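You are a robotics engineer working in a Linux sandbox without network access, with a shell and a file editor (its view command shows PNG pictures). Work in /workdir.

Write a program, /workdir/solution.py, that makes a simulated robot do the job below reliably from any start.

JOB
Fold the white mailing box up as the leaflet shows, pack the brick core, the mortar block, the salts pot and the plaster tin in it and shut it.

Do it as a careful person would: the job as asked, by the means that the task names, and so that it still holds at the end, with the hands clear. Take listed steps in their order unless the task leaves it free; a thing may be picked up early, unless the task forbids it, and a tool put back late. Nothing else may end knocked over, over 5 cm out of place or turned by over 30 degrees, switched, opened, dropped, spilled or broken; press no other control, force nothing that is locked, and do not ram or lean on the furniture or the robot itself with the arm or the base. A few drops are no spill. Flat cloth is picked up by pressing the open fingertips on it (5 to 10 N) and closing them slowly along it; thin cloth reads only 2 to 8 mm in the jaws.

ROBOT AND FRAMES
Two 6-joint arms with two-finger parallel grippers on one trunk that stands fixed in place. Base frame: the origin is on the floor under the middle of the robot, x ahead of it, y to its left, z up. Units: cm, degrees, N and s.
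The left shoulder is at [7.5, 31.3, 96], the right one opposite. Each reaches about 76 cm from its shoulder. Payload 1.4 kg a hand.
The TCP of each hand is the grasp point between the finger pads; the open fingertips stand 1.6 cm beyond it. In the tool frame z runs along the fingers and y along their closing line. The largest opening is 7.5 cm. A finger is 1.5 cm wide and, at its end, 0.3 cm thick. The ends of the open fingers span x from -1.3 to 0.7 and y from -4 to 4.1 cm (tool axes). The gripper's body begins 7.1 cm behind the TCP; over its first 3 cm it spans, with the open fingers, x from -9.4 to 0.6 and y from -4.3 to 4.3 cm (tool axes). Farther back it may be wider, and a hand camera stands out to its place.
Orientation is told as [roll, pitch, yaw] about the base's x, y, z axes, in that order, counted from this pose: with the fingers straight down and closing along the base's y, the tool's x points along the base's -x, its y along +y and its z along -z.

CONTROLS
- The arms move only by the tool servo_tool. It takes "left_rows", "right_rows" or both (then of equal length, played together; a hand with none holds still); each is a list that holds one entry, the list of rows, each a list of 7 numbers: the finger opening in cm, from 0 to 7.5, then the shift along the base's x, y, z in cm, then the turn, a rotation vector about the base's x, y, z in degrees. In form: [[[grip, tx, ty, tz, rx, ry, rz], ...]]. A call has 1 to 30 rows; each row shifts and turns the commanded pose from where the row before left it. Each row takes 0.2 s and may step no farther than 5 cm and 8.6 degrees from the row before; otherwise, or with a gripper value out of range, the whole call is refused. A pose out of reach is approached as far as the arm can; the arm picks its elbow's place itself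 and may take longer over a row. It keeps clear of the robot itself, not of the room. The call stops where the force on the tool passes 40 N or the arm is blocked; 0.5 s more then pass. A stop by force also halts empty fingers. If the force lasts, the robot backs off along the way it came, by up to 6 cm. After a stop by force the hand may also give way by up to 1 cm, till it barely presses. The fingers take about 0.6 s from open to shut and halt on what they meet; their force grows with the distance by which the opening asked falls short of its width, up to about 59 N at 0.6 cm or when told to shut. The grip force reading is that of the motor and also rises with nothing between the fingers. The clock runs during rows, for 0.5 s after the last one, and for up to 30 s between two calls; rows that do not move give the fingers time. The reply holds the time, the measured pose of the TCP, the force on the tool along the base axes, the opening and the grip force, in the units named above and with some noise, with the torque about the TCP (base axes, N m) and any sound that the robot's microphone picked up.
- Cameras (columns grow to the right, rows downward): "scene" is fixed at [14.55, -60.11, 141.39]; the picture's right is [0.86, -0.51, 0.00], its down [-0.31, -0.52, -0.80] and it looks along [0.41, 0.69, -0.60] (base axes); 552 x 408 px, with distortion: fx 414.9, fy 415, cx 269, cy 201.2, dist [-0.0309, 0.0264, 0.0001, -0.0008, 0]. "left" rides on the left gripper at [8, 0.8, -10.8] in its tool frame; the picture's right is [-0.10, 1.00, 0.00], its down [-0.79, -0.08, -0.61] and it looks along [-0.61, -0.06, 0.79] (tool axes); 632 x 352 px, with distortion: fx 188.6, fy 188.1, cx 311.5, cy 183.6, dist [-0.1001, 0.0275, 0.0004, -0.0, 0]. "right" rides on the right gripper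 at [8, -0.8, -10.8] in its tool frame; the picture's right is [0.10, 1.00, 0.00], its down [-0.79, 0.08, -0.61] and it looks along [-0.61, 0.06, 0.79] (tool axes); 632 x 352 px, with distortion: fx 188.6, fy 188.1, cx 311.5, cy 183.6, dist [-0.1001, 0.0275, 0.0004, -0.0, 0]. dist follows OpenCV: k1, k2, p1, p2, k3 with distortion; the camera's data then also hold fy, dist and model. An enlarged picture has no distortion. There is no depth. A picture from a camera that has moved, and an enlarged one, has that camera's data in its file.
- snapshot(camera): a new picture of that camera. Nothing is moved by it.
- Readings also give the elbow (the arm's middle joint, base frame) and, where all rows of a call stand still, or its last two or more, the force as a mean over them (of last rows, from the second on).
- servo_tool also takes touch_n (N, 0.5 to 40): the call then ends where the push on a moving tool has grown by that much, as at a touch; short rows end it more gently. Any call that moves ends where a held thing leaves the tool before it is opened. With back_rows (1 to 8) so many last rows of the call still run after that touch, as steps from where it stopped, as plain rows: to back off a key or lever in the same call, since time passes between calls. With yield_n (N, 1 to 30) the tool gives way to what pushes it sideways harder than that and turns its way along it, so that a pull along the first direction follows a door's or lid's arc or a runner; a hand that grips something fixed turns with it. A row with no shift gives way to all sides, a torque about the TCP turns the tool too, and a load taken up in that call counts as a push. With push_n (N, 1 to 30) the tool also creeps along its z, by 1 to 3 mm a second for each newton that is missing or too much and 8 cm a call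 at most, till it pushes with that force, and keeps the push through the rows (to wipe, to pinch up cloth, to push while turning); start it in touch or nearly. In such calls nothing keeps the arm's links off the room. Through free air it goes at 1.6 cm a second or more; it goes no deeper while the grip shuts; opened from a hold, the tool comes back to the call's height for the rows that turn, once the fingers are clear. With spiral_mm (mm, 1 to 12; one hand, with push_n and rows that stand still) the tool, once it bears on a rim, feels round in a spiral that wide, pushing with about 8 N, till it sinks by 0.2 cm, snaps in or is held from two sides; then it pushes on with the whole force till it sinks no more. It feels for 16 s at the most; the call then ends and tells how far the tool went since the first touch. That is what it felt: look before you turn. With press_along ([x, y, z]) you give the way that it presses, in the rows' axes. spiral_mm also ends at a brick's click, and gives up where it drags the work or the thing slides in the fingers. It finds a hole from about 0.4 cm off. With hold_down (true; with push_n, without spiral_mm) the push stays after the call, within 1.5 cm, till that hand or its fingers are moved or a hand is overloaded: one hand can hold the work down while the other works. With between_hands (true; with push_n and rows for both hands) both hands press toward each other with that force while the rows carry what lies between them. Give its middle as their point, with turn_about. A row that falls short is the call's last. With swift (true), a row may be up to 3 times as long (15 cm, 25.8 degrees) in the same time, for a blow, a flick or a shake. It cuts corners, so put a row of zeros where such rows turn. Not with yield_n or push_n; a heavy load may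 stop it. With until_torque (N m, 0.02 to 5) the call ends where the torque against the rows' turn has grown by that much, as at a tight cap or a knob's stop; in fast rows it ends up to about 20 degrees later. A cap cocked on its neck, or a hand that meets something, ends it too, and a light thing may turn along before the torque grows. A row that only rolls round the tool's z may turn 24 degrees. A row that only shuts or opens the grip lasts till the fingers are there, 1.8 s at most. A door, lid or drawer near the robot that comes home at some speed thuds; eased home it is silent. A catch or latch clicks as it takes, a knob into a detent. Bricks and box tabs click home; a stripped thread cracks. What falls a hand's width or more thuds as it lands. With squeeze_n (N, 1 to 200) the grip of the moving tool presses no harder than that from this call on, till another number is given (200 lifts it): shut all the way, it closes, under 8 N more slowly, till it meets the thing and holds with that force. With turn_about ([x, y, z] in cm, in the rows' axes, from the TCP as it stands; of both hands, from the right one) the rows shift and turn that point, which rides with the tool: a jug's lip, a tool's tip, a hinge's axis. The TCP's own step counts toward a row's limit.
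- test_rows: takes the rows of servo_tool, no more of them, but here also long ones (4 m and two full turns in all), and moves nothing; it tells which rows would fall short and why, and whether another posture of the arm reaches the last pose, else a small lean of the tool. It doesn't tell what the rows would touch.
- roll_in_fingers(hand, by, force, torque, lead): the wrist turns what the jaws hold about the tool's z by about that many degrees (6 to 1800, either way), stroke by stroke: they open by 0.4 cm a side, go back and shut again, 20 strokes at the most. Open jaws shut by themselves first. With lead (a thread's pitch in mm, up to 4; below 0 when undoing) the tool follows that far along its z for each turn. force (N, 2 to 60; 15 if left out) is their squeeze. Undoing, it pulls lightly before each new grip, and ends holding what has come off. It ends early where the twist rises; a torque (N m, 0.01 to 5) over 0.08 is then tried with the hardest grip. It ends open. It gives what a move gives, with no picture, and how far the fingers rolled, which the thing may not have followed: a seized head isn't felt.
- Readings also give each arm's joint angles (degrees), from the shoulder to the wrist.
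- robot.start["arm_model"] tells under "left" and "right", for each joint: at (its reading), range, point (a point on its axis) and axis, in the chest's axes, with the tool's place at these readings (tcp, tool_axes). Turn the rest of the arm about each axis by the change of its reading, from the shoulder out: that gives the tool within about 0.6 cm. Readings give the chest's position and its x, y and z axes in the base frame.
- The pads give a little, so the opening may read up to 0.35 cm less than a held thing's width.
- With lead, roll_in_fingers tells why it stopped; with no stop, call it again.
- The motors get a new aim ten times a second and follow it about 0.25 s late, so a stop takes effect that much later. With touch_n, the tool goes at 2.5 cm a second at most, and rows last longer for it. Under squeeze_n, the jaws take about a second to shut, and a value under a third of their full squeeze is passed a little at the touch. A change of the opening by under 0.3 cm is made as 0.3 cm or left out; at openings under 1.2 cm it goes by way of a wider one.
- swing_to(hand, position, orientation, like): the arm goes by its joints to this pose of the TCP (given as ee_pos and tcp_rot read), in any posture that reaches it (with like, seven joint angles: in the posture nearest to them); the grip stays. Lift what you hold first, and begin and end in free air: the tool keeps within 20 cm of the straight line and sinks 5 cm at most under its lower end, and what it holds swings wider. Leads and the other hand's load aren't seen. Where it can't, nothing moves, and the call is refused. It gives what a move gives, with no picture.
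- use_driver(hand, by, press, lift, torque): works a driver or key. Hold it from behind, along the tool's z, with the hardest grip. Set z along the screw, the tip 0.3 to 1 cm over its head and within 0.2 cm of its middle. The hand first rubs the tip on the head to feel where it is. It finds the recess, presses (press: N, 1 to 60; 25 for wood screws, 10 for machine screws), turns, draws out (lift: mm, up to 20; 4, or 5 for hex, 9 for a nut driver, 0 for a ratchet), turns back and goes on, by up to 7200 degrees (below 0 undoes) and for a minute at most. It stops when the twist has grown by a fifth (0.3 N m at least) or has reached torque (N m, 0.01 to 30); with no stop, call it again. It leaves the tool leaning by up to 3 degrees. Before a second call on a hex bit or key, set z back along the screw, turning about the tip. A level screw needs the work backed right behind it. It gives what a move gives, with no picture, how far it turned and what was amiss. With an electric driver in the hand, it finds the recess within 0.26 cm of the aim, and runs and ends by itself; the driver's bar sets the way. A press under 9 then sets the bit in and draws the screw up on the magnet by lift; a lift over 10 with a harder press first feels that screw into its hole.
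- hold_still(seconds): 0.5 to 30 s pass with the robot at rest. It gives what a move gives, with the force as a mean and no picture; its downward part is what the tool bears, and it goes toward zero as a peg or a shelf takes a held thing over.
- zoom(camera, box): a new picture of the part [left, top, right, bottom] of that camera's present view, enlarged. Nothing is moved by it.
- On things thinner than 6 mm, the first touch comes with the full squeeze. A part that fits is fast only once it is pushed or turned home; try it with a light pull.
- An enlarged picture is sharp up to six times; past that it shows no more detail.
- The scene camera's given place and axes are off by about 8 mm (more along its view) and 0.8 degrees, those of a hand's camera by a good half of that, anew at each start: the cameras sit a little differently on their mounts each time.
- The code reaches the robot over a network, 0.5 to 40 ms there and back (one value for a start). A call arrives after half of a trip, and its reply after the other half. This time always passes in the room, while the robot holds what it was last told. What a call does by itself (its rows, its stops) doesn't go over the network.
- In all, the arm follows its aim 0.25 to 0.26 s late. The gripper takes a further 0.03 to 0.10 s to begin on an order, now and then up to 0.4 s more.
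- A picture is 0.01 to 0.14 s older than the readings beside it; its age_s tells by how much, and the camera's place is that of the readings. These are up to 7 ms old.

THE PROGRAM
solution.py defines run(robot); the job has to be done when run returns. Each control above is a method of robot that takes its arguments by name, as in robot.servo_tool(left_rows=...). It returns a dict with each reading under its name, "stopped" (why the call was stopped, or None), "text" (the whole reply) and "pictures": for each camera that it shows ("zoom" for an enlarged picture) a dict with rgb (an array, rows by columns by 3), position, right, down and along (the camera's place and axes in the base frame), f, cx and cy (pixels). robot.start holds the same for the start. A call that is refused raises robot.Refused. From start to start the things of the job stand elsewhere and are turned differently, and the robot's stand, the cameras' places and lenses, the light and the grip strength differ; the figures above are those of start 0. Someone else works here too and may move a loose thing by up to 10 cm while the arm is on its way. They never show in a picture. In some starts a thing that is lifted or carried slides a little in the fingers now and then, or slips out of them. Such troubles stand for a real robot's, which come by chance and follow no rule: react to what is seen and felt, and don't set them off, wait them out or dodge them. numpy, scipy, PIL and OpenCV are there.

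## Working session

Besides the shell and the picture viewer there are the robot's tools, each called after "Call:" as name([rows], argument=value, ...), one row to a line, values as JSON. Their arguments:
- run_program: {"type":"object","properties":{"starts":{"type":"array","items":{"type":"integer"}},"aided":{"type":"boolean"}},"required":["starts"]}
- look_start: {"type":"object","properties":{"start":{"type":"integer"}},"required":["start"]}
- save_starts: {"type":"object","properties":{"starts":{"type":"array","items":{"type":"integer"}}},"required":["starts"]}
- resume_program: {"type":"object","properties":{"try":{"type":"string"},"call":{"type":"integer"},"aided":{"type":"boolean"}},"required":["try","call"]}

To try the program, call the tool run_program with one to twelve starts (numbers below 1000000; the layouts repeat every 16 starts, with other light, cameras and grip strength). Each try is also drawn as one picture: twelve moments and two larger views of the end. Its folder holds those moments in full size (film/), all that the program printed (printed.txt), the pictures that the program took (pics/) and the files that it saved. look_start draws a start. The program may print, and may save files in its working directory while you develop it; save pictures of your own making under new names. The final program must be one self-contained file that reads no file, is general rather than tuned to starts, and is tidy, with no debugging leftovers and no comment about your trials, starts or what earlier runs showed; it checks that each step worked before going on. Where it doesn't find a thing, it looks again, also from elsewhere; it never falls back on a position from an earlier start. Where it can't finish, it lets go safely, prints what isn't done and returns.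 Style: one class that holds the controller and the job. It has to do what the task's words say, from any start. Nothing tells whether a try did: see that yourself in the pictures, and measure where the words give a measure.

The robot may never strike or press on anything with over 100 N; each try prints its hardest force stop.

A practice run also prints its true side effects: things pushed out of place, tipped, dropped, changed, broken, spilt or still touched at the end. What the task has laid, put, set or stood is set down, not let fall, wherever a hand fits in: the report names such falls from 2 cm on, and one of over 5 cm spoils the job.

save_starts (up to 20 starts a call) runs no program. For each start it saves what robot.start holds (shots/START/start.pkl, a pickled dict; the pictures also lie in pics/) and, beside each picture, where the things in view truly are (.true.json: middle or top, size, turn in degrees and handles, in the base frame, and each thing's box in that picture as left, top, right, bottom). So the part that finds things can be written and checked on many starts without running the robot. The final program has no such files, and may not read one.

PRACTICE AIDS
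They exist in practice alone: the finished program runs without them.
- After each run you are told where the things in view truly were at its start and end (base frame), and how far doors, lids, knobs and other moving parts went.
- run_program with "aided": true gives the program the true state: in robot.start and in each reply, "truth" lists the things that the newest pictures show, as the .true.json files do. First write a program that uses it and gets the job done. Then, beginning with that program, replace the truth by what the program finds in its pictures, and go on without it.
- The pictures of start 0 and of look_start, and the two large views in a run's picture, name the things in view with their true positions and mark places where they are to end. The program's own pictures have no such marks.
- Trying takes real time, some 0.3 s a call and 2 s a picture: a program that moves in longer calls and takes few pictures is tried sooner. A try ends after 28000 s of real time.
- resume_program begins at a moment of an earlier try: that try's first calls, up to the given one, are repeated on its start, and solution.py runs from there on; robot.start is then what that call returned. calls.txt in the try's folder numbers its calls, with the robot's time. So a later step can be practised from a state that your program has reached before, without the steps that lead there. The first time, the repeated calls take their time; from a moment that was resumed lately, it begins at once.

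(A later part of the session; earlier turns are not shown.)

```bash
cd /workdir && awk '/^== 10 /{p=1} p' runs/065_start47/log.txt | cut -c1-150 | head -50;  awk '/^== 10 /{p=1} /^== 11 /{p=0} p' runs/065_start48/log.txt | cut -c1-150 | head -50
```

```text
== 10 call 617 t=1001 cpu=153
 c617 try roll_front
 c617 plan 4.5 r{place:-3.2 slant:-30 flip:-0.93 lean:24} l{u:2.1 v:4.1 heading:-120 lean:-34 effort:0.91}
 c617 else 4.6 r{place:2.1 slant:6.3 flip:-0.9 lean:23} l{u:-1.3 v:4.9 heading:-46 lean:-26 effort:0.92} SLIDE{x:-5 y:0.39 turn:1.5}
   . c620 l z0.2 -0.0 0.3 0.1 F -0.0 -0.8 -10.3 g 5.99 | 
   . c621 l z0.1 0.0 0.2 0.2 F -0.1 -0.9 -17.2 g 5.99 | 
 c621 holds 17 20
   . c628 r z7.0 -0.1 0.1 -0.0 F 0.0 0.2 0.3 g 7.49 | 
   . c629 r z8.1 -0.1 -0.1 -0.2 F -0.5 0.9 -0.2 g 7.49 | front=62 top=48
   . c630 r z6.1 -0.3 -0.1 -0.5 F -0.4 1.0 -2.0 g 7.49 | front=90 inner=5 fe-=90 top=66
   . c631 r z6.2 -0.3 -0.0 -0.5 F -0.3 0.7 0.3 g 7.49 | 
   . c632 r z6.4 -0.1 0.1 -0.4 F -0.4 0.3 1.6 g 7.49 | 
   . c633 r z6.3 0.4 0.3 0.4 F 0.7 0.2 -1.5 g 7.49 | 
   . c634 r z5.8 0.5 0.0 0.2 F -0.2 -0.7 -2.5 g 7.5 | front=85 inner=8 top=77
   . c635 r z4.7 0.4 -0.3 0.1 F -0.4 -0.9 -4.3 g 7.5 | front=78 inner=10 top=94
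   . c636 r z4.3 0.5 -0.2 0.6 F 0.6 -0.3 -9.3 g 7.5 | inner=20 top=88
   . c637 r z4.2 0.5 -0.2 0.6 F 0.0 -0.1 -11.3 g 7.5 | inner=24 top=86
   . c638 r z3.8 0.5 -0.2 0.3 F -1.1 -0.4 -10.9 g 7.5 | front=80 inner=33 top=80
   . c639 r z1.2 -2.3 -0.2 -1.8 F -2.1 -2.5 -3.5 g 5.45 | front=87 inner=60
   . c640 r z1.1 -2.6 -0.2 -2.2 F 0.2 -2.5 3.0 g 5.45 | inner=56 top=85
   . c641 r z3.4 0.2 0.3 -0.0 F 0.5 -1.7 2.3 g 5.46 | front=82 inner=45 fe+=89 top=75 at=43.5,-7.5,9/0
   . c642 r z3.6 1.3 0.1 0.9 F 1.7 -0.7 -4.0 g 4.91 | inner=52 top=72
   . c643 r z3.2 1.2 0.2 0.7 F -0.6 -1.2 -5.6 g 4.92 | inner=57 top=70
   . c644 r z2.1 0.2 0.2 -0.2 F -3.6 -2.5 -2.7 g 4.93 | front=84 inner=67 top=65
   . c645 r z0.3 -1.2 -0.1 -1.1 F -2.8 -2.7 0.3 g 4.27 | front=87 inner=70 top=77
   . c646 r z0.4 -1.3 -0.1 -1.2 F -0.5 -2.2 2.5 g 4.27 | 
   . c647 r z0.8 -0.8 0.1 -1.0 F 0.9 -2.1 4.7 g 4.3 | inner=67
   . c648 r z1.7 1.0 -0.3 0.4 F -0.1 -0.7 3.8 g 3.17 | top=86 at=43.6,-7.6,10/0
   . c649 r z1.6 1.2 -0.3 0.4 F -1.2 -0.2 0.7 g 2.9 | front=89 inner=69 top=88
   . c650 r z1.4 1.0 -0.3 0.4 F -2.2 -0.2 -1.4 g 2.9 | 
   . c651 r z1.4 1.0 -0.3 0.5 F -1.5 -1.1 -4.9 | inner=110 top=70
 c652 gap 0.88 24
   . c654 l | front=52 inner=64 top=48
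 c657 check 638/786 front=52 top=48 inner=64 @ 43.8 -7.3 9.6
 c657 try roll_front
 c657 plan 5.1 r{place:-1.9 slant:-9.7 flip:-0.78 lean:32} l{u:-2.2 v:4.4 heading:38 lean:15 effort:0.84}
 c657 else 3.1 r{place:-3.3 slant:-29 flip:-0.86 lean:28} l{u:-2 v:5 heading:27 lean:4.2 effort:1} SLIDE{x:-0.45 y:0.72 turn:12}
 c657 plan 0.2 r{u:-13 v:-2.9 heading:0.67 flip:-0.99}
   . c663 r z3.0 -0.1 -0.1 -0.2 F 0.1 0.2 0.9 g 3.88 | 
   . c667 r z3.2 0.2 0.0 0.0 F -0.2 0.0 -0.2 | fe-=88 at=43.7,-7.5,10/0
   . c668 r z3.2 0.3 -0.1 0.0 F -0.3 0.2 0.4 g 0.2 | at=43.7,-7.4,12/0
   . c669 r z3.2 0.3 -0.2 0.0 F -0.3 0.3 1.0 g 0.2 | at=43.7,-7.4,15/0
   . c670 r z3.2 0.3 -0.1 0.0 F -0.4 0.3 1.0 g 0.2 | s-=90 at=43.6,-7.2,18/0
   . c671 r z3.2 0.3 -0.2 0.0 F -0.5 0.5 1.6 g 0.2 | at=43.5,-7.0,21/0
 c675 check 832/1028  @ 43.9 -6.8 21.3
 c675 then 2.9 r{place:-3.3 slant:-25 flip:-0.58 lean:29} l{u:-2.5 v:4.9 heading:42 lean:3.7 effort:1}
   . c679 l z-0.1 0.0 0.2 0.1 F -0.2 -0.6 -11.2 g 5.99 | 
   . c680 l z-0.2 0.0 0.0 0.2 F -0.3 -0.5 -18.6 g 5.98 | 
 c680 holds 19 22
   . c686 r z5.0 -0.0 -0.2 -0.1 F 0.3 0.4 -0.9 g 7.49 | front=55 top=51
== 10 call 498 t=770 cpu=101
 c498 try roll_front
 c498 plan 3.9 r{place:-0.67 slant:1.2 flip:-0.9 lean:28} l{u:-3 v:4 heading:-67 lean:-28 effort:0.96}
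   . c501 l z0.3 -0.5 0.4 0.1 F 1.2 -1.7 -12.3 g 5.91 | 
   . c502 l z0.1 -0.4 0.3 0.2 F 1.4 -2.0 -20.2 g 5.91 | 
 c502 holds 18 24
   . c509 r z6.1 0.2 0.1 -0.1 F -0.2 0.2 -0.1 g 7.41 | 
   . c510 r z7.8 0.2 0.2 -0.0 F 0.0 0.9 -0.6 g 7.41 | front=70
   . c511 r z7.8 0.3 -0.3 -0.3 F -0.4 3.8 -3.1 g 7.38 | front=90 inner=10 top=16
   . c512 r z7.2 0.3 -0.5 -0.1 F -0.4 4.6 -4.9 g 7.38 | inner=13 top=29
   . c513 r z6.2 0.3 -0.3 -0.0 F -0.7 3.3 -4.5 g 7.38 | top=50
   . c514 r z5.4 0.3 -0.1 0.1 F -0.7 2.6 -5.6 g 7.41 | top=62
   . c515 r z5.2 0.4 0.1 0.2 F -1.1 1.1 -6.4 g 7.43 | top=64
   . c516 r z4.6 0.4 0.4 0.5 F -1.1 -0.2 -8.1 g 7.41 | inner=16 top=70
   . c517 r z4.3 0.3 0.4 0.2 F -1.3 -1.2 -7.7 g 7.43 | inner=19 top=73
   . c518 r z2.6 0.3 -0.2 -0.6 F -1.8 -1.9 -5.7 g 7.43 | front=88 inner=29 fe-=90 top=94
   . c519 r z2.7 0.2 -0.1 -0.6 F -1.8 -1.8 -4.0 g 7.43 | inner=27
   . c520 r z2.9 0.1 -0.0 -0.4 F -1.6 -1.5 -3.3 g 7.41 | inner=24
   . c521 r z2.9 -0.3 -0.2 0.1 F -1.0 -0.7 -4.7 g 5.45 | top=97
   . c522 r z2.4 -0.4 0.2 0.2 F -0.4 -1.6 -4.8 g 5.17 | inner=30
   . c523 r z0.8 -0.3 0.1 -0.4 F 0.1 -1.8 -4.1 g 4.21 | inner=49
   . c524 r z0.2 -0.3 -0.0 -0.5 F 0.5 -1.7 -2.8 g 2.88 | inner=62
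   . c525 r z0.3 -0.4 -0.1 -0.5 F 0.8 -1.6 -1.6 g 2.9 | 
   . c526 r z0.3 -0.3 -0.1 -0.6 F 1.1 -1.5 -0.4 g 2.9 | 
   . c527 r z0.2 -0.1 0.0 -0.4 F 0.3 -1.9 -4.2 | front=90 inner=110 top=70
 c528 gap 0.87 25
 c533 check 472/585 front=89 top=69 inner=109 @ 39.9 -2.5 -0.2
 c533 plan 0.1 r{place:-0.47 slant:-5.3 flip:-0.31}
   . c539 r z3.8 0.1 -0.1 -0.0 F -0.4 -0.0 1.2 g 1.59 | 
   . c542 r z3.9 0.0 0.0 0.1 F 0.1 0.1 -0.6 | at=40.7,-2.9,0/0
   ## c543 heard: click, click
   . c543 r z3.5 0.6 1.7 -0.0 F 1.5 -1.5 -7.5 | inner=94 top=87 at=41.2,-1.0,0/0
   . c544 r | top=85 at=41.0,-1.6,0/0
 c547 check 686/847 front=89 top=85 inner=94 @ 40.1 -1.3 -0.3
```

```bash
cd /workdir; awk '/^   . c788/{p=1} p' runs/065_start42/log.txt | cut -c1-170 | grep -v '| $' | head -40; awk '/^== 10 /{p=1} /^== 11 /{p=0} p' runs/065_start35/log.txt | cut -c1-150 | grep -v '| $' | head -40; grep -h '^== 9' runs/065_*/log.txt
```

```text
   . c788 l z3.5 -0.1 0.6 2.6 F 1.6 -1.6 -31.8 g 4.51 | fe+=112 at=39.0,11.1,173/0
   . c789 l z3.5 -0.1 0.6 2.6 F 1.4 -1.9 -31.2 g 4.48 | fe+=110
   . c790 l z10.4 0.1 -0.2 -0.1 F -0.2 0.1 0.8 g 7.5 | front=53 inner=62 fe-=88 fe+=91 s+=85 top=32 at=39.0,11.2,173/0
 c790 setback the card didn't move as it should
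 c794 check 509/608  @ 38.9 11.2 173.1
 c794 try roll_front
 c794 plan 4.9 l{place:-3.2 slant:-2.9 flip:0.51 lean:32} r{u:3 v:4 heading:48 lean:-21 effort:0.96}
 c794 else 3.8 l{place:0.15 slant:35 flip:0.99 lean:27} r{u:1.7 v:4.8 heading:-27 lean:2.1 effort:0.99} SLIDE{x:3.3 y:0.12 turn:-7.3}
 c798 holds 18 23
   . c805 l z5.7 0.1 -0.1 -0.1 F -0.0 0.3 -0.1 g 7.5 | front=58
   . c806 l z5.2 0.1 -0.3 -0.2 F 0.1 0.5 -1.3 g 7.5 | front=67 inner=68 top=37
   . c807 l z4.0 -0.0 -0.5 -0.1 F -0.1 0.0 -3.8 g 7.5 | front=78 inner=72 fe-=100 s-=87 fe+=106 s+=88 top=39
   . c808 l z3.4 -0.0 0.1 0.2 F 0.1 -1.0 -4.9 g 7.5 | front=85 fe-=108 s-=90 fe+=115 s+=92
   . c809 l z3.6 0.0 0.1 0.9 F 1.0 0.2 -13.1 g 5.46 | inner=77 fe-=90 s-=85 fe+=113 top=37
   . c811 l z3.5 -0.0 0.1 0.9 F 0.6 -0.2 -16.6 g 5.46 | inner=80 top=34
   . c812 l z3.7 -0.1 0.2 1.8 F 0.5 0.1 -22.2 g 5.18 | front=87 inner=82 top=32
   . c814 l z3.4 -0.2 0.3 1.7 F 0.8 -0.2 -28.0 g 5.21 | front=89 inner=86 top=28
   . c815 l z3.4 -0.1 0.7 2.6 F 0.9 -0.9 -32.6 g 4.34 | front=91 inner=100 fe-=94 top=16
   . c816 l z3.4 -0.1 0.6 2.6 F 0.7 -1.5 -31.7 g 4.31 | fe-=91 fe+=110
   . c817 l z3.4 -0.1 0.6 2.5 F 0.7 -1.8 -31.1 g 4.28 | top=18
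   . c818 l z10.2 0.1 -0.2 -0.2 F -0.1 0.2 0.3 g 7.45 | front=53 inner=62 fe-=88 fe+=91 s+=85 top=32
 c818 setback the card didn't move as it should
 c822 check 497/588  @ 38.9 11.2 173.2
 c822 try roll_front
 c822 plan 6.5 l{place:1.2 slant:-16 flip:0.8 lean:23} r{u:1.5 v:4.9 heading:44 lean:-24 effort:0.93}
 c822 else 4.4 l{place:5 slant:35 flip:0.68 lean:12} r{u:-3 v:3.9 heading:140 lean:-24 effort:1} SLIDE{x:0.24 y:-2.1 turn:-21}
 c822 plan 0.1 l{u:13 v:-3.1 heading:178 flip:0.61}
   . c831 l z3.2 -0.2 0.1 0.1 F 0.1 -0.0 -0.3 | at=39.1,11.1,173/0
   . c832 l z3.2 -0.0 -0.0 0.1 F 0.1 -0.0 0.4 g 0.22 | at=39.1,10.8,168/0
   . c833 l z3.3 -0.0 -0.0 0.1 F 0.2 -0.0 -0.0 g 0.22 | at=39.2,10.2,163/0
   . c834 l z3.2 -0.0 0.0 0.1 F 0.2 -0.1 0.3 g 0.22 | at=39.3,9.7,158/0
   . c835 l z3.3 0.0 -0.1 0.1 F 0.0 0.1 0.4 g 0.22 | at=39.3,9.3,152/0
 c839 check 634/779  @ 39.2 9.5 152.3
 c839 then 4.0 l{place:5 slant:33 flip:0.79 lean:15} r{u:-3 v:5 heading:128 lean:-31 effort:0.99}
 c843 holds 19 24
   . c851 l z6.9 0.2 -0.1 0.0 F -0.8 0.6 -1.2 g 7.39 | front=57
   . c852 l z6.3 0.2 -0.2 -0.1 F -0.6 0.6 -1.6 g 7.39 | front=66 inner=68 top=36
   . c853 l z4.9 0.3 -0.2 -0.2 F -0.3 -0.5 -4.0 g 7.42 | front=81 inner=72 fe-=104 s-=88 fe+=111 s+=89 top=39
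   . c854 l z4.4 0.2 0.2 0.2 F -2.5 -0.9 -8.1 g 7.42 | front=85 fe-=109 s-=90 fe+=117 s+=92
   . c855 l z4.4 -0.2 0.3 0.9 F -6.4 -0.7 -18.2 g 5.49 | inner=79 fe-=90 s-=85 fe+=115 top=34
== 10 call 452 t=702 cpu=94
 c452 try roll_front
 c452 plan 6.9 r{place:4.8 slant:31 flip:0.58 lean:10} l{u:-2 v:4.4 heading:-116 lean:-33 effort:0.85}
 c452 else 5.7 r{place:-0.35 slant:35 flip:1 lean:11} l{u:-1.8 v:3.1 heading:-129 lean:-41 effort:0.85} SLIDE{x:0.26 y:3.6 turn:11}
 c456 holds 16 19
   . c463 r z7.2 0.1 0.0 0.1 F -0.0 0.1 0.5 g 7.49 | front=59
   . c464 r z8.9 0.1 0.2 0.1 F -0.4 1.1 -0.6 g 7.49 | front=73
   . c465 r z9.4 0.0 -0.2 -0.1 F -0.2 2.2 -0.7 g 7.49 | front=90 inner=4 top=5
   . c466 r z9.1 0.1 -0.6 -0.2 F -0.8 4.3 -2.7 g 7.45 | inner=12 top=15 at=43.5,0.1,-63/0
   . c467 r z8.4 0.1 -0.8 -0.2 F -0.7 4.2 -2.5 g 7.45 | top=34
   . c469 r z7.5 0.0 -0.5 0.1 F -0.7 3.8 -2.2 g 7.47 | top=52
   . c470 r z6.7 0.1 0.3 0.2 F -0.7 2.9 -3.7 g 7.49 | top=65
   . c472 r z6.1 -0.1 0.9 0.0 F 0.4 -1.4 -2.8 g 7.51 | top=69
   . c473 r z6.0 -0.0 0.5 -0.0 F 0.5 -2.0 -2.9 g 7.51 | front=87 top=74
   . c474 r z5.2 -0.1 -0.2 0.0 F 0.4 -2.2 -3.7 g 7.51 | front=78 fe+=90 s+=90 top=92
   . c475 r z4.9 -0.1 -0.1 0.7 F -0.4 -1.1 -7.4 g 7.51 | inner=17 top=90
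   . c476 r z4.6 -0.0 -0.1 0.4 F -0.2 -1.1 -8.6 g 7.51 | inner=28 top=83
   . c477 r z2.7 0.0 -0.6 -0.7 F 0.7 -1.6 -6.8 g 5.45 | front=87 inner=61 top=81
   . c478 r z2.7 0.0 -0.7 -0.8 F 0.7 -1.1 -3.6 g 5.45 | inner=55 top=87
   . c479 r z2.9 0.0 -0.4 -0.7 F 0.7 -0.8 -0.9 g 5.44 | inner=51
   . c480 r z3.0 -0.0 0.2 0.2 F 0.1 -0.5 -1.5 g 5.15 | inner=46 top=84
   . c481 r z1.7 -0.0 0.1 0.0 F 0.2 -1.0 -2.2 g 4.27 | inner=51 top=94
   . c482 r z1.3 -0.1 0.3 0.3 F 0.2 -1.1 -3.0 g 3.08 | front=89 inner=58 top=97
   . c483 r z0.8 -0.1 0.1 -0.2 F 0.7 -1.7 -2.6 g 3.08 | inner=62
   . c484 r z0.9 -0.0 0.4 -0.0 F 0.5 -2.2 -3.3 | inner=107 top=73
 c485 gap 0.86 54
   . c486 r | inner=102 top=77 at=43.5,0.0,-63/0
 c490 check 769/935 front=89 top=77 inner=102 @ 42.6 -0.3 -63.8
 c490 plan 0.5 l{place:-0.57 slant:-7.3 flip:-0.14}
   . c500 l z3.8 0.0 0.0 0.0 F -0.0 -0.0 -0.0 | inner=104
   ## c501 heard: click, click
   . c501 l z3.4 0.3 1.1 -0.1 F 1.1 -0.8 -4.7 | inner=88 top=93 at=44.6,0.3,-64/0
   . c502 l | top=91
   POSE OFF [ 42.59  -0.34 -63.8 ] [44.6, 0.3] -64.0
 c505 check 810/927 front=89 top=91 inner=89 @ 43.8 -0.0 -64.1
== 9 call 379 t=577 cpu=76
== 9 call 372 t=581 cpu=74
== 9 call 407 t=631 cpu=95
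== 9 call 359 t=578 cpu=89
== 9 call 448 t=691 cpu=81
== 9 call 399 t=615 cpu=82
== 9 call 504 t=806 cpu=128
== 9 call 441 t=677 cpu=92
```

```bash
cd /workdir && awk '/^   . c855/{p=1} p' runs/065_start42/log.txt | cut -c1-200 | head -30; cat ed.py mk.sh summ.sh
```

```text
   . c855 l z4.4 -0.2 0.3 0.9 F -6.4 -0.7 -18.2 g 5.49 | inner=79 fe-=90 s-=85 fe+=115 top=34
   . c856 l z4.2 -0.3 0.3 0.9 F -5.4 -1.1 -19.6 g 5.52 | 
   . c857 l z4.2 -0.4 0.3 0.9 F -4.9 -1.3 -21.7 g 5.49 | inner=81 top=32
   . c858 l z3.8 -0.3 0.4 1.4 F -9.6 -0.8 -34.0 g 5.12 | front=88 inner=88 top=26
   . c859 l z3.6 -0.2 0.5 1.3 F -8.5 -1.2 -35.7 g 5.12 | 
   . c860 l z3.5 -0.1 0.5 1.2 F -7.2 -1.5 -33.9 g 5.12 | top=24
   ## c861 stopped stopped in row 2 (left hand): the force on the tool passed its limit at 47 N (the readings are from after the stop); the commanded pose is now the measured one
   ## c863 stopped stopped in row 4 (left hand): the held thing left the tool; the commanded pose is now the measured one
 c866 setback stopped in row 2 (left hand): the force on the tool passed its limit at 47 N (the readings are from after the stop); the commanded pose is now the measured one
   POSE OFF [ 39.26   9.36 152.33] [38.4, 8.9] 157.0
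 c869 check 675/822  @ 38.4 8.9 156.9
 c869 try roll_front
 c869 plan 4.3 l{place:-1.1 slant:32 flip:0.71 lean:25} r{u:1.8 v:4 heading:-48 lean:10 effort:0.97}
   . c872 r z0.0 -0.1 0.4 0.1 F 0.3 -0.4 -10.5 g 6.08 | front=53 inner=62 fe-=88 fe+=91 s+=84 top=22 at=38.4,8.9,157/0
   . c873 r z-0.1 -0.1 0.2 0.2 F 0.3 -0.1 -17.8 g 6.05 | 
 c873 holds 18 23
   . c881 l z6.8 0.2 0.0 -0.2 F -0.0 0.3 -0.1 g 7.28 | top=27
   . c882 l z6.5 0.2 -0.0 -0.2 F -0.1 0.6 -0.9 g 7.28 | front=63 inner=65 top=33
   . c883 l z4.9 0.4 -0.4 -0.6 F -0.1 0.3 -2.4 g 7.28 | front=73 inner=73 fe-=93 fe+=100 s+=86 top=38
   . c884 l z5.0 0.4 -0.2 -0.6 F 0.3 0.1 0.4 g 7.28 | 
   . c885 l z5.2 0.1 0.0 -0.4 F 0.9 -0.4 2.4 g 7.28 | front=54 inner=63 fe-=90 fe+=91 top=30
   . c886 l z4.8 -0.4 -0.4 0.0 F 0.2 -0.2 1.1 g 7.28 | 
   . c887 l z3.3 0.5 -0.4 -0.6 F 0.6 -0.3 1.0 g 7.28 | 
   . c888 l z3.4 0.3 -0.3 -0.5 F 0.7 -0.3 2.9 g 7.28 | 
   . c889 l z3.7 -0.2 -0.2 -0.3 F 1.4 -0.5 3.8 g 7.28 | 
   . c890 l z3.4 -0.5 -0.8 0.0 F 0.4 0.9 0.9 g 5.49 | front=63
   . c891 l z3.2 -0.3 -0.7 -0.1 F 1.7 1.2 0.9 g 5.49 | 
   . c892 l z3.2 -0.4 -0.7 -0.1 F 2.0 1.6 0.7 g 5.49 | 
   . c893 l z2.8 -0.4 -1.2 0.2 F 0.9 3.4 -1.8 g 5.21 | inner=82 top=19
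   . c894 l z2.7 -0.5 -1.2 0.2 F 1.7 4.2 -2.2 g 5.21 | 
def sub(path, old, new, count=1):
    s=open(path).read(); assert old in s, (path, old[:70]); open(path,'w').write(s.replace(old,new,count))
def between(path, a, b, new):
    s=open(path).read(); i=s.index(a); j=s.index(b,i) if b else len(s); open(path,'w').write(s[:i]+new+s[j:])
H='src/a_head.py'; C='src/b_ctrl.py'; S='src/c_see.py'; W='src/d_ways.py'; J='src/e_job.py'; D='src/z_dev.py'
#!/bin/bash
# usage: mk.sh 'python dict for CONFIG'
cd /workdir; cat src/a_head.py src/b_ctrl.py src/c_see.py src/d_ways.py src/e_job.py > main.py
cat main.py src/z_dev.py > solution.py; echo "CONFIG = ${1:-{\}}" >> solution.py
python3 -m py_compile solution.py
#!/bin/bash
# summ.sh runs... : brief log
for r in "$@"; do echo "#### $r"; grep -v '^   \.' runs/$r/log.txt | grep -v '^== [0-9]' | sed -E 's/ [lr]\{[^}]*\}//g; s/ c[0-9]+ (plan|else|then)/ \1/; s/ try / /; s/ check [0-9]+\/[0-9]+/ =>/; s/ @ .*//' | tr '\n' ';' | sed -E "s,stopped in row [0-9]+ ,,g; s,\(the readings[^;]*;,,g; s,the commanded pose is now the measured one,,g; s,File .*Unfinished:,UNFINISHED,; s,POSE OFF[^;]*;,OFF;,g" | tr -s ' '; echo; done
```

```bash
cd /workdir && awk '/^   . c894/{p=1} p' runs/065_start42/log.txt | cut -c1-200 | grep -v '| $' | head -24
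```

```text
   . c896 l z2.3 -0.6 -1.5 0.8 F -0.4 6.2 -9.4 g 5.15 | inner=85 top=24
   . c897 l z2.1 -0.6 -1.6 0.8 F -0.1 6.4 -11.2 g 5.15 | front=60 top=26
   . c898 l z2.0 -0.6 -1.8 0.6 F 0.6 6.7 -11.4 g 5.15 | front=58 top=29
   . c899 l z1.9 -0.7 -1.5 1.2 F -1.8 5.8 -16.7 g 5.15 | front=60 fe-=92 fe+=93
   . c902 l z1.8 -0.6 -1.2 0.9 F -2.3 0.6 -11.0 | front=54 inner=87 fe-=87 s-=89 fe+=88 s+=89 top=32
 c903 gap 5.2 52
 c905 gap 5.2 51
 c907 gap 5.2 52
   . c908 l z1.7 -0.5 -1.3 0.8 F -2.2 0.7 -10.7 | top=34
 c909 gap 5.2 51
   . c910 l z6.9 1.2 0.2 -2.3 F 4.5 -1.3 12.1 g 5.12 | back=13 front=65 inner=83 s-=85 s+=84 top=6 at=37.9,10.3,160/13
   . c911 r | back=4 front=55 lid=3 top=18 at=37.8,9.5,158/12
 c914 check 325/637 front=54 top=18 inner=84 @ 37.8 10.6 159.6
 c914 try roll_front
 c914 plan 5.9 l{place:0.83 slant:32 flip:0.078 lean:31} r{u:-2.7 v:3.1 heading:104 lean:-39 effort:0.96}
 c914 else 5.5 l{place:5 slant:31 flip:0.39 lean:23} r{u:1.9 v:4.3 heading:-29 lean:5.7 effort:0.84} SLIDE{x:2.3 y:-4.4 turn:-8.3}
   ## c915 heard: thud
   ## c915 stopped stopped in row 10 (left hand): the held thing left the tool; the commanded pose is now the measured one
   ## c916 heard: thud, thud
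   POSE OFF [ 37.8   10.56 159.58] [-7.1, 57.8] 50.0
   ## c919 s the arm can: row 14 (row 14: the arm would meet the robot's body; short by 0.4 cm and 0.0 degrees)
 c924 setback the arm would meet the robot's body
 c927 check 43/423  @ -6.4 57.1 51.7
    try: steps[i]()
```

```bash
cd /workdir && for d in $(ls -d runs/05[5-9]* runs/06[1-5]*); do echo "$d $(stat -c '%w' $d | cut -c12-19) $(stat -c '%y' $d/log.txt | cut -c12-19) $(stat -c '%y' $d/film.png | cut -c12-19) $(grep -h '^== ' $d/log.txt | sed -n '1p;$p' | awk '{printf "%s %s ", $2, $5}')"; done; nproc; uptime
```

```text
runs/055_start12 10:18:51 10:21:51 00:00:00 24 636 end back=82 
runs/056_start12 10:24:47 10:27:39 00:00:00 24 636 end back=82 
runs/057_start12 11:00:41 11:03:42 00:00:00 24 636 end back=68 
runs/058_start12 11:06:07 11:08:39 00:00:00 24 636 end back=62 
runs/059_start12 11:10:24 11:13:14 00:00:00 24 636 end back=88 
runs/061_start0 12:51:46 13:00:18 00:00:00 0 t=0 end t=290 
runs/061_start25 12:51:46 13:02:35 00:00:00 0 t=0 end t=350 
runs/061_start8 12:51:46 12:59:41 00:00:00 0 t=0 end t=270 
runs/062_start13 13:06:39 13:27:39 00:00:00 10 t=726 end t=846 
runs/063_start17 14:01:50 14:26:48 00:00:00 0 t=0 end t=896 
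runs/063_start20 14:01:51 14:25:48 00:00:00 0 t=0 end t=894 
runs/063_start22 14:02:14 14:09:02 00:00:00 0 t=0 end t=257 
runs/063_start23 14:02:14 14:12:14 00:00:00 0 t=0 end t=349 
runs/063_start27 14:01:51 14:08:12 00:00:00 0 t=0 end t=232 
runs/063_start28 14:01:51 14:28:30 00:00:00 0 t=0 end t=997 
runs/063_start32 14:02:11 14:16:06 00:00:00 0 t=0 end t=502 
runs/063_start37 14:02:46 14:14:01 00:00:00 0 t=0 end t=406 
runs/063_start40 14:02:48 14:27:08 00:00:00 0 t=0 end t=902 
runs/063_start42 14:02:14 14:05:57 00:00:00 0 t=0 end t=148 
runs/064_start0 14:35:53 14:42:38 00:00:00 0 t=0 end t=297 
runs/064_start18 14:35:53 14:44:39 00:00:00 0 t=0 end t=378 
runs/064_start21 14:36:18 14:42:58 00:00:00 0 t=0 end t=303 
runs/064_start22 14:36:18 14:45:27 00:00:00 0 t=0 end t=416 
runs/064_start23 14:35:53 14:45:21 00:00:00 0 t=0 end t=420 
runs/064_start27 14:36:18 14:43:32 00:00:00 0 t=0 end t=313 
runs/064_start42 14:35:54 14:42:44 00:00:00 0 t=0 end t=286 
runs/065_start34 14:58:02 15:20:40 00:00:00 0 t=0 end t=1022 
runs/065_start35 14:58:21 15:25:36 00:00:00 0 t=0 15 t=1134 
runs/065_start37 14:58:18 15:22:45 00:00:00 0 t=0 end t=1114 
runs/065_start40 14:58:01 15:20:58 00:00:00 0 t=0 end t=1003 
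runs/065_start42 14:57:59 15:28:58 00:00:00 0 t=0 end t=1392 
runs/065_start43 14:58:22 15:21:33 00:00:00 0 t=0 end t=1052 
runs/065_start47 14:58:16 15:27:46 00:00:00 0 t=0 end t=1322 
runs/065_start48 14:58:01 15:25:10 00:00:00 0 t=0 15 t=1128 
2
 18:24:00 up 18:18,  0 users,  load average: 0.05, 0.01, 0.00
```

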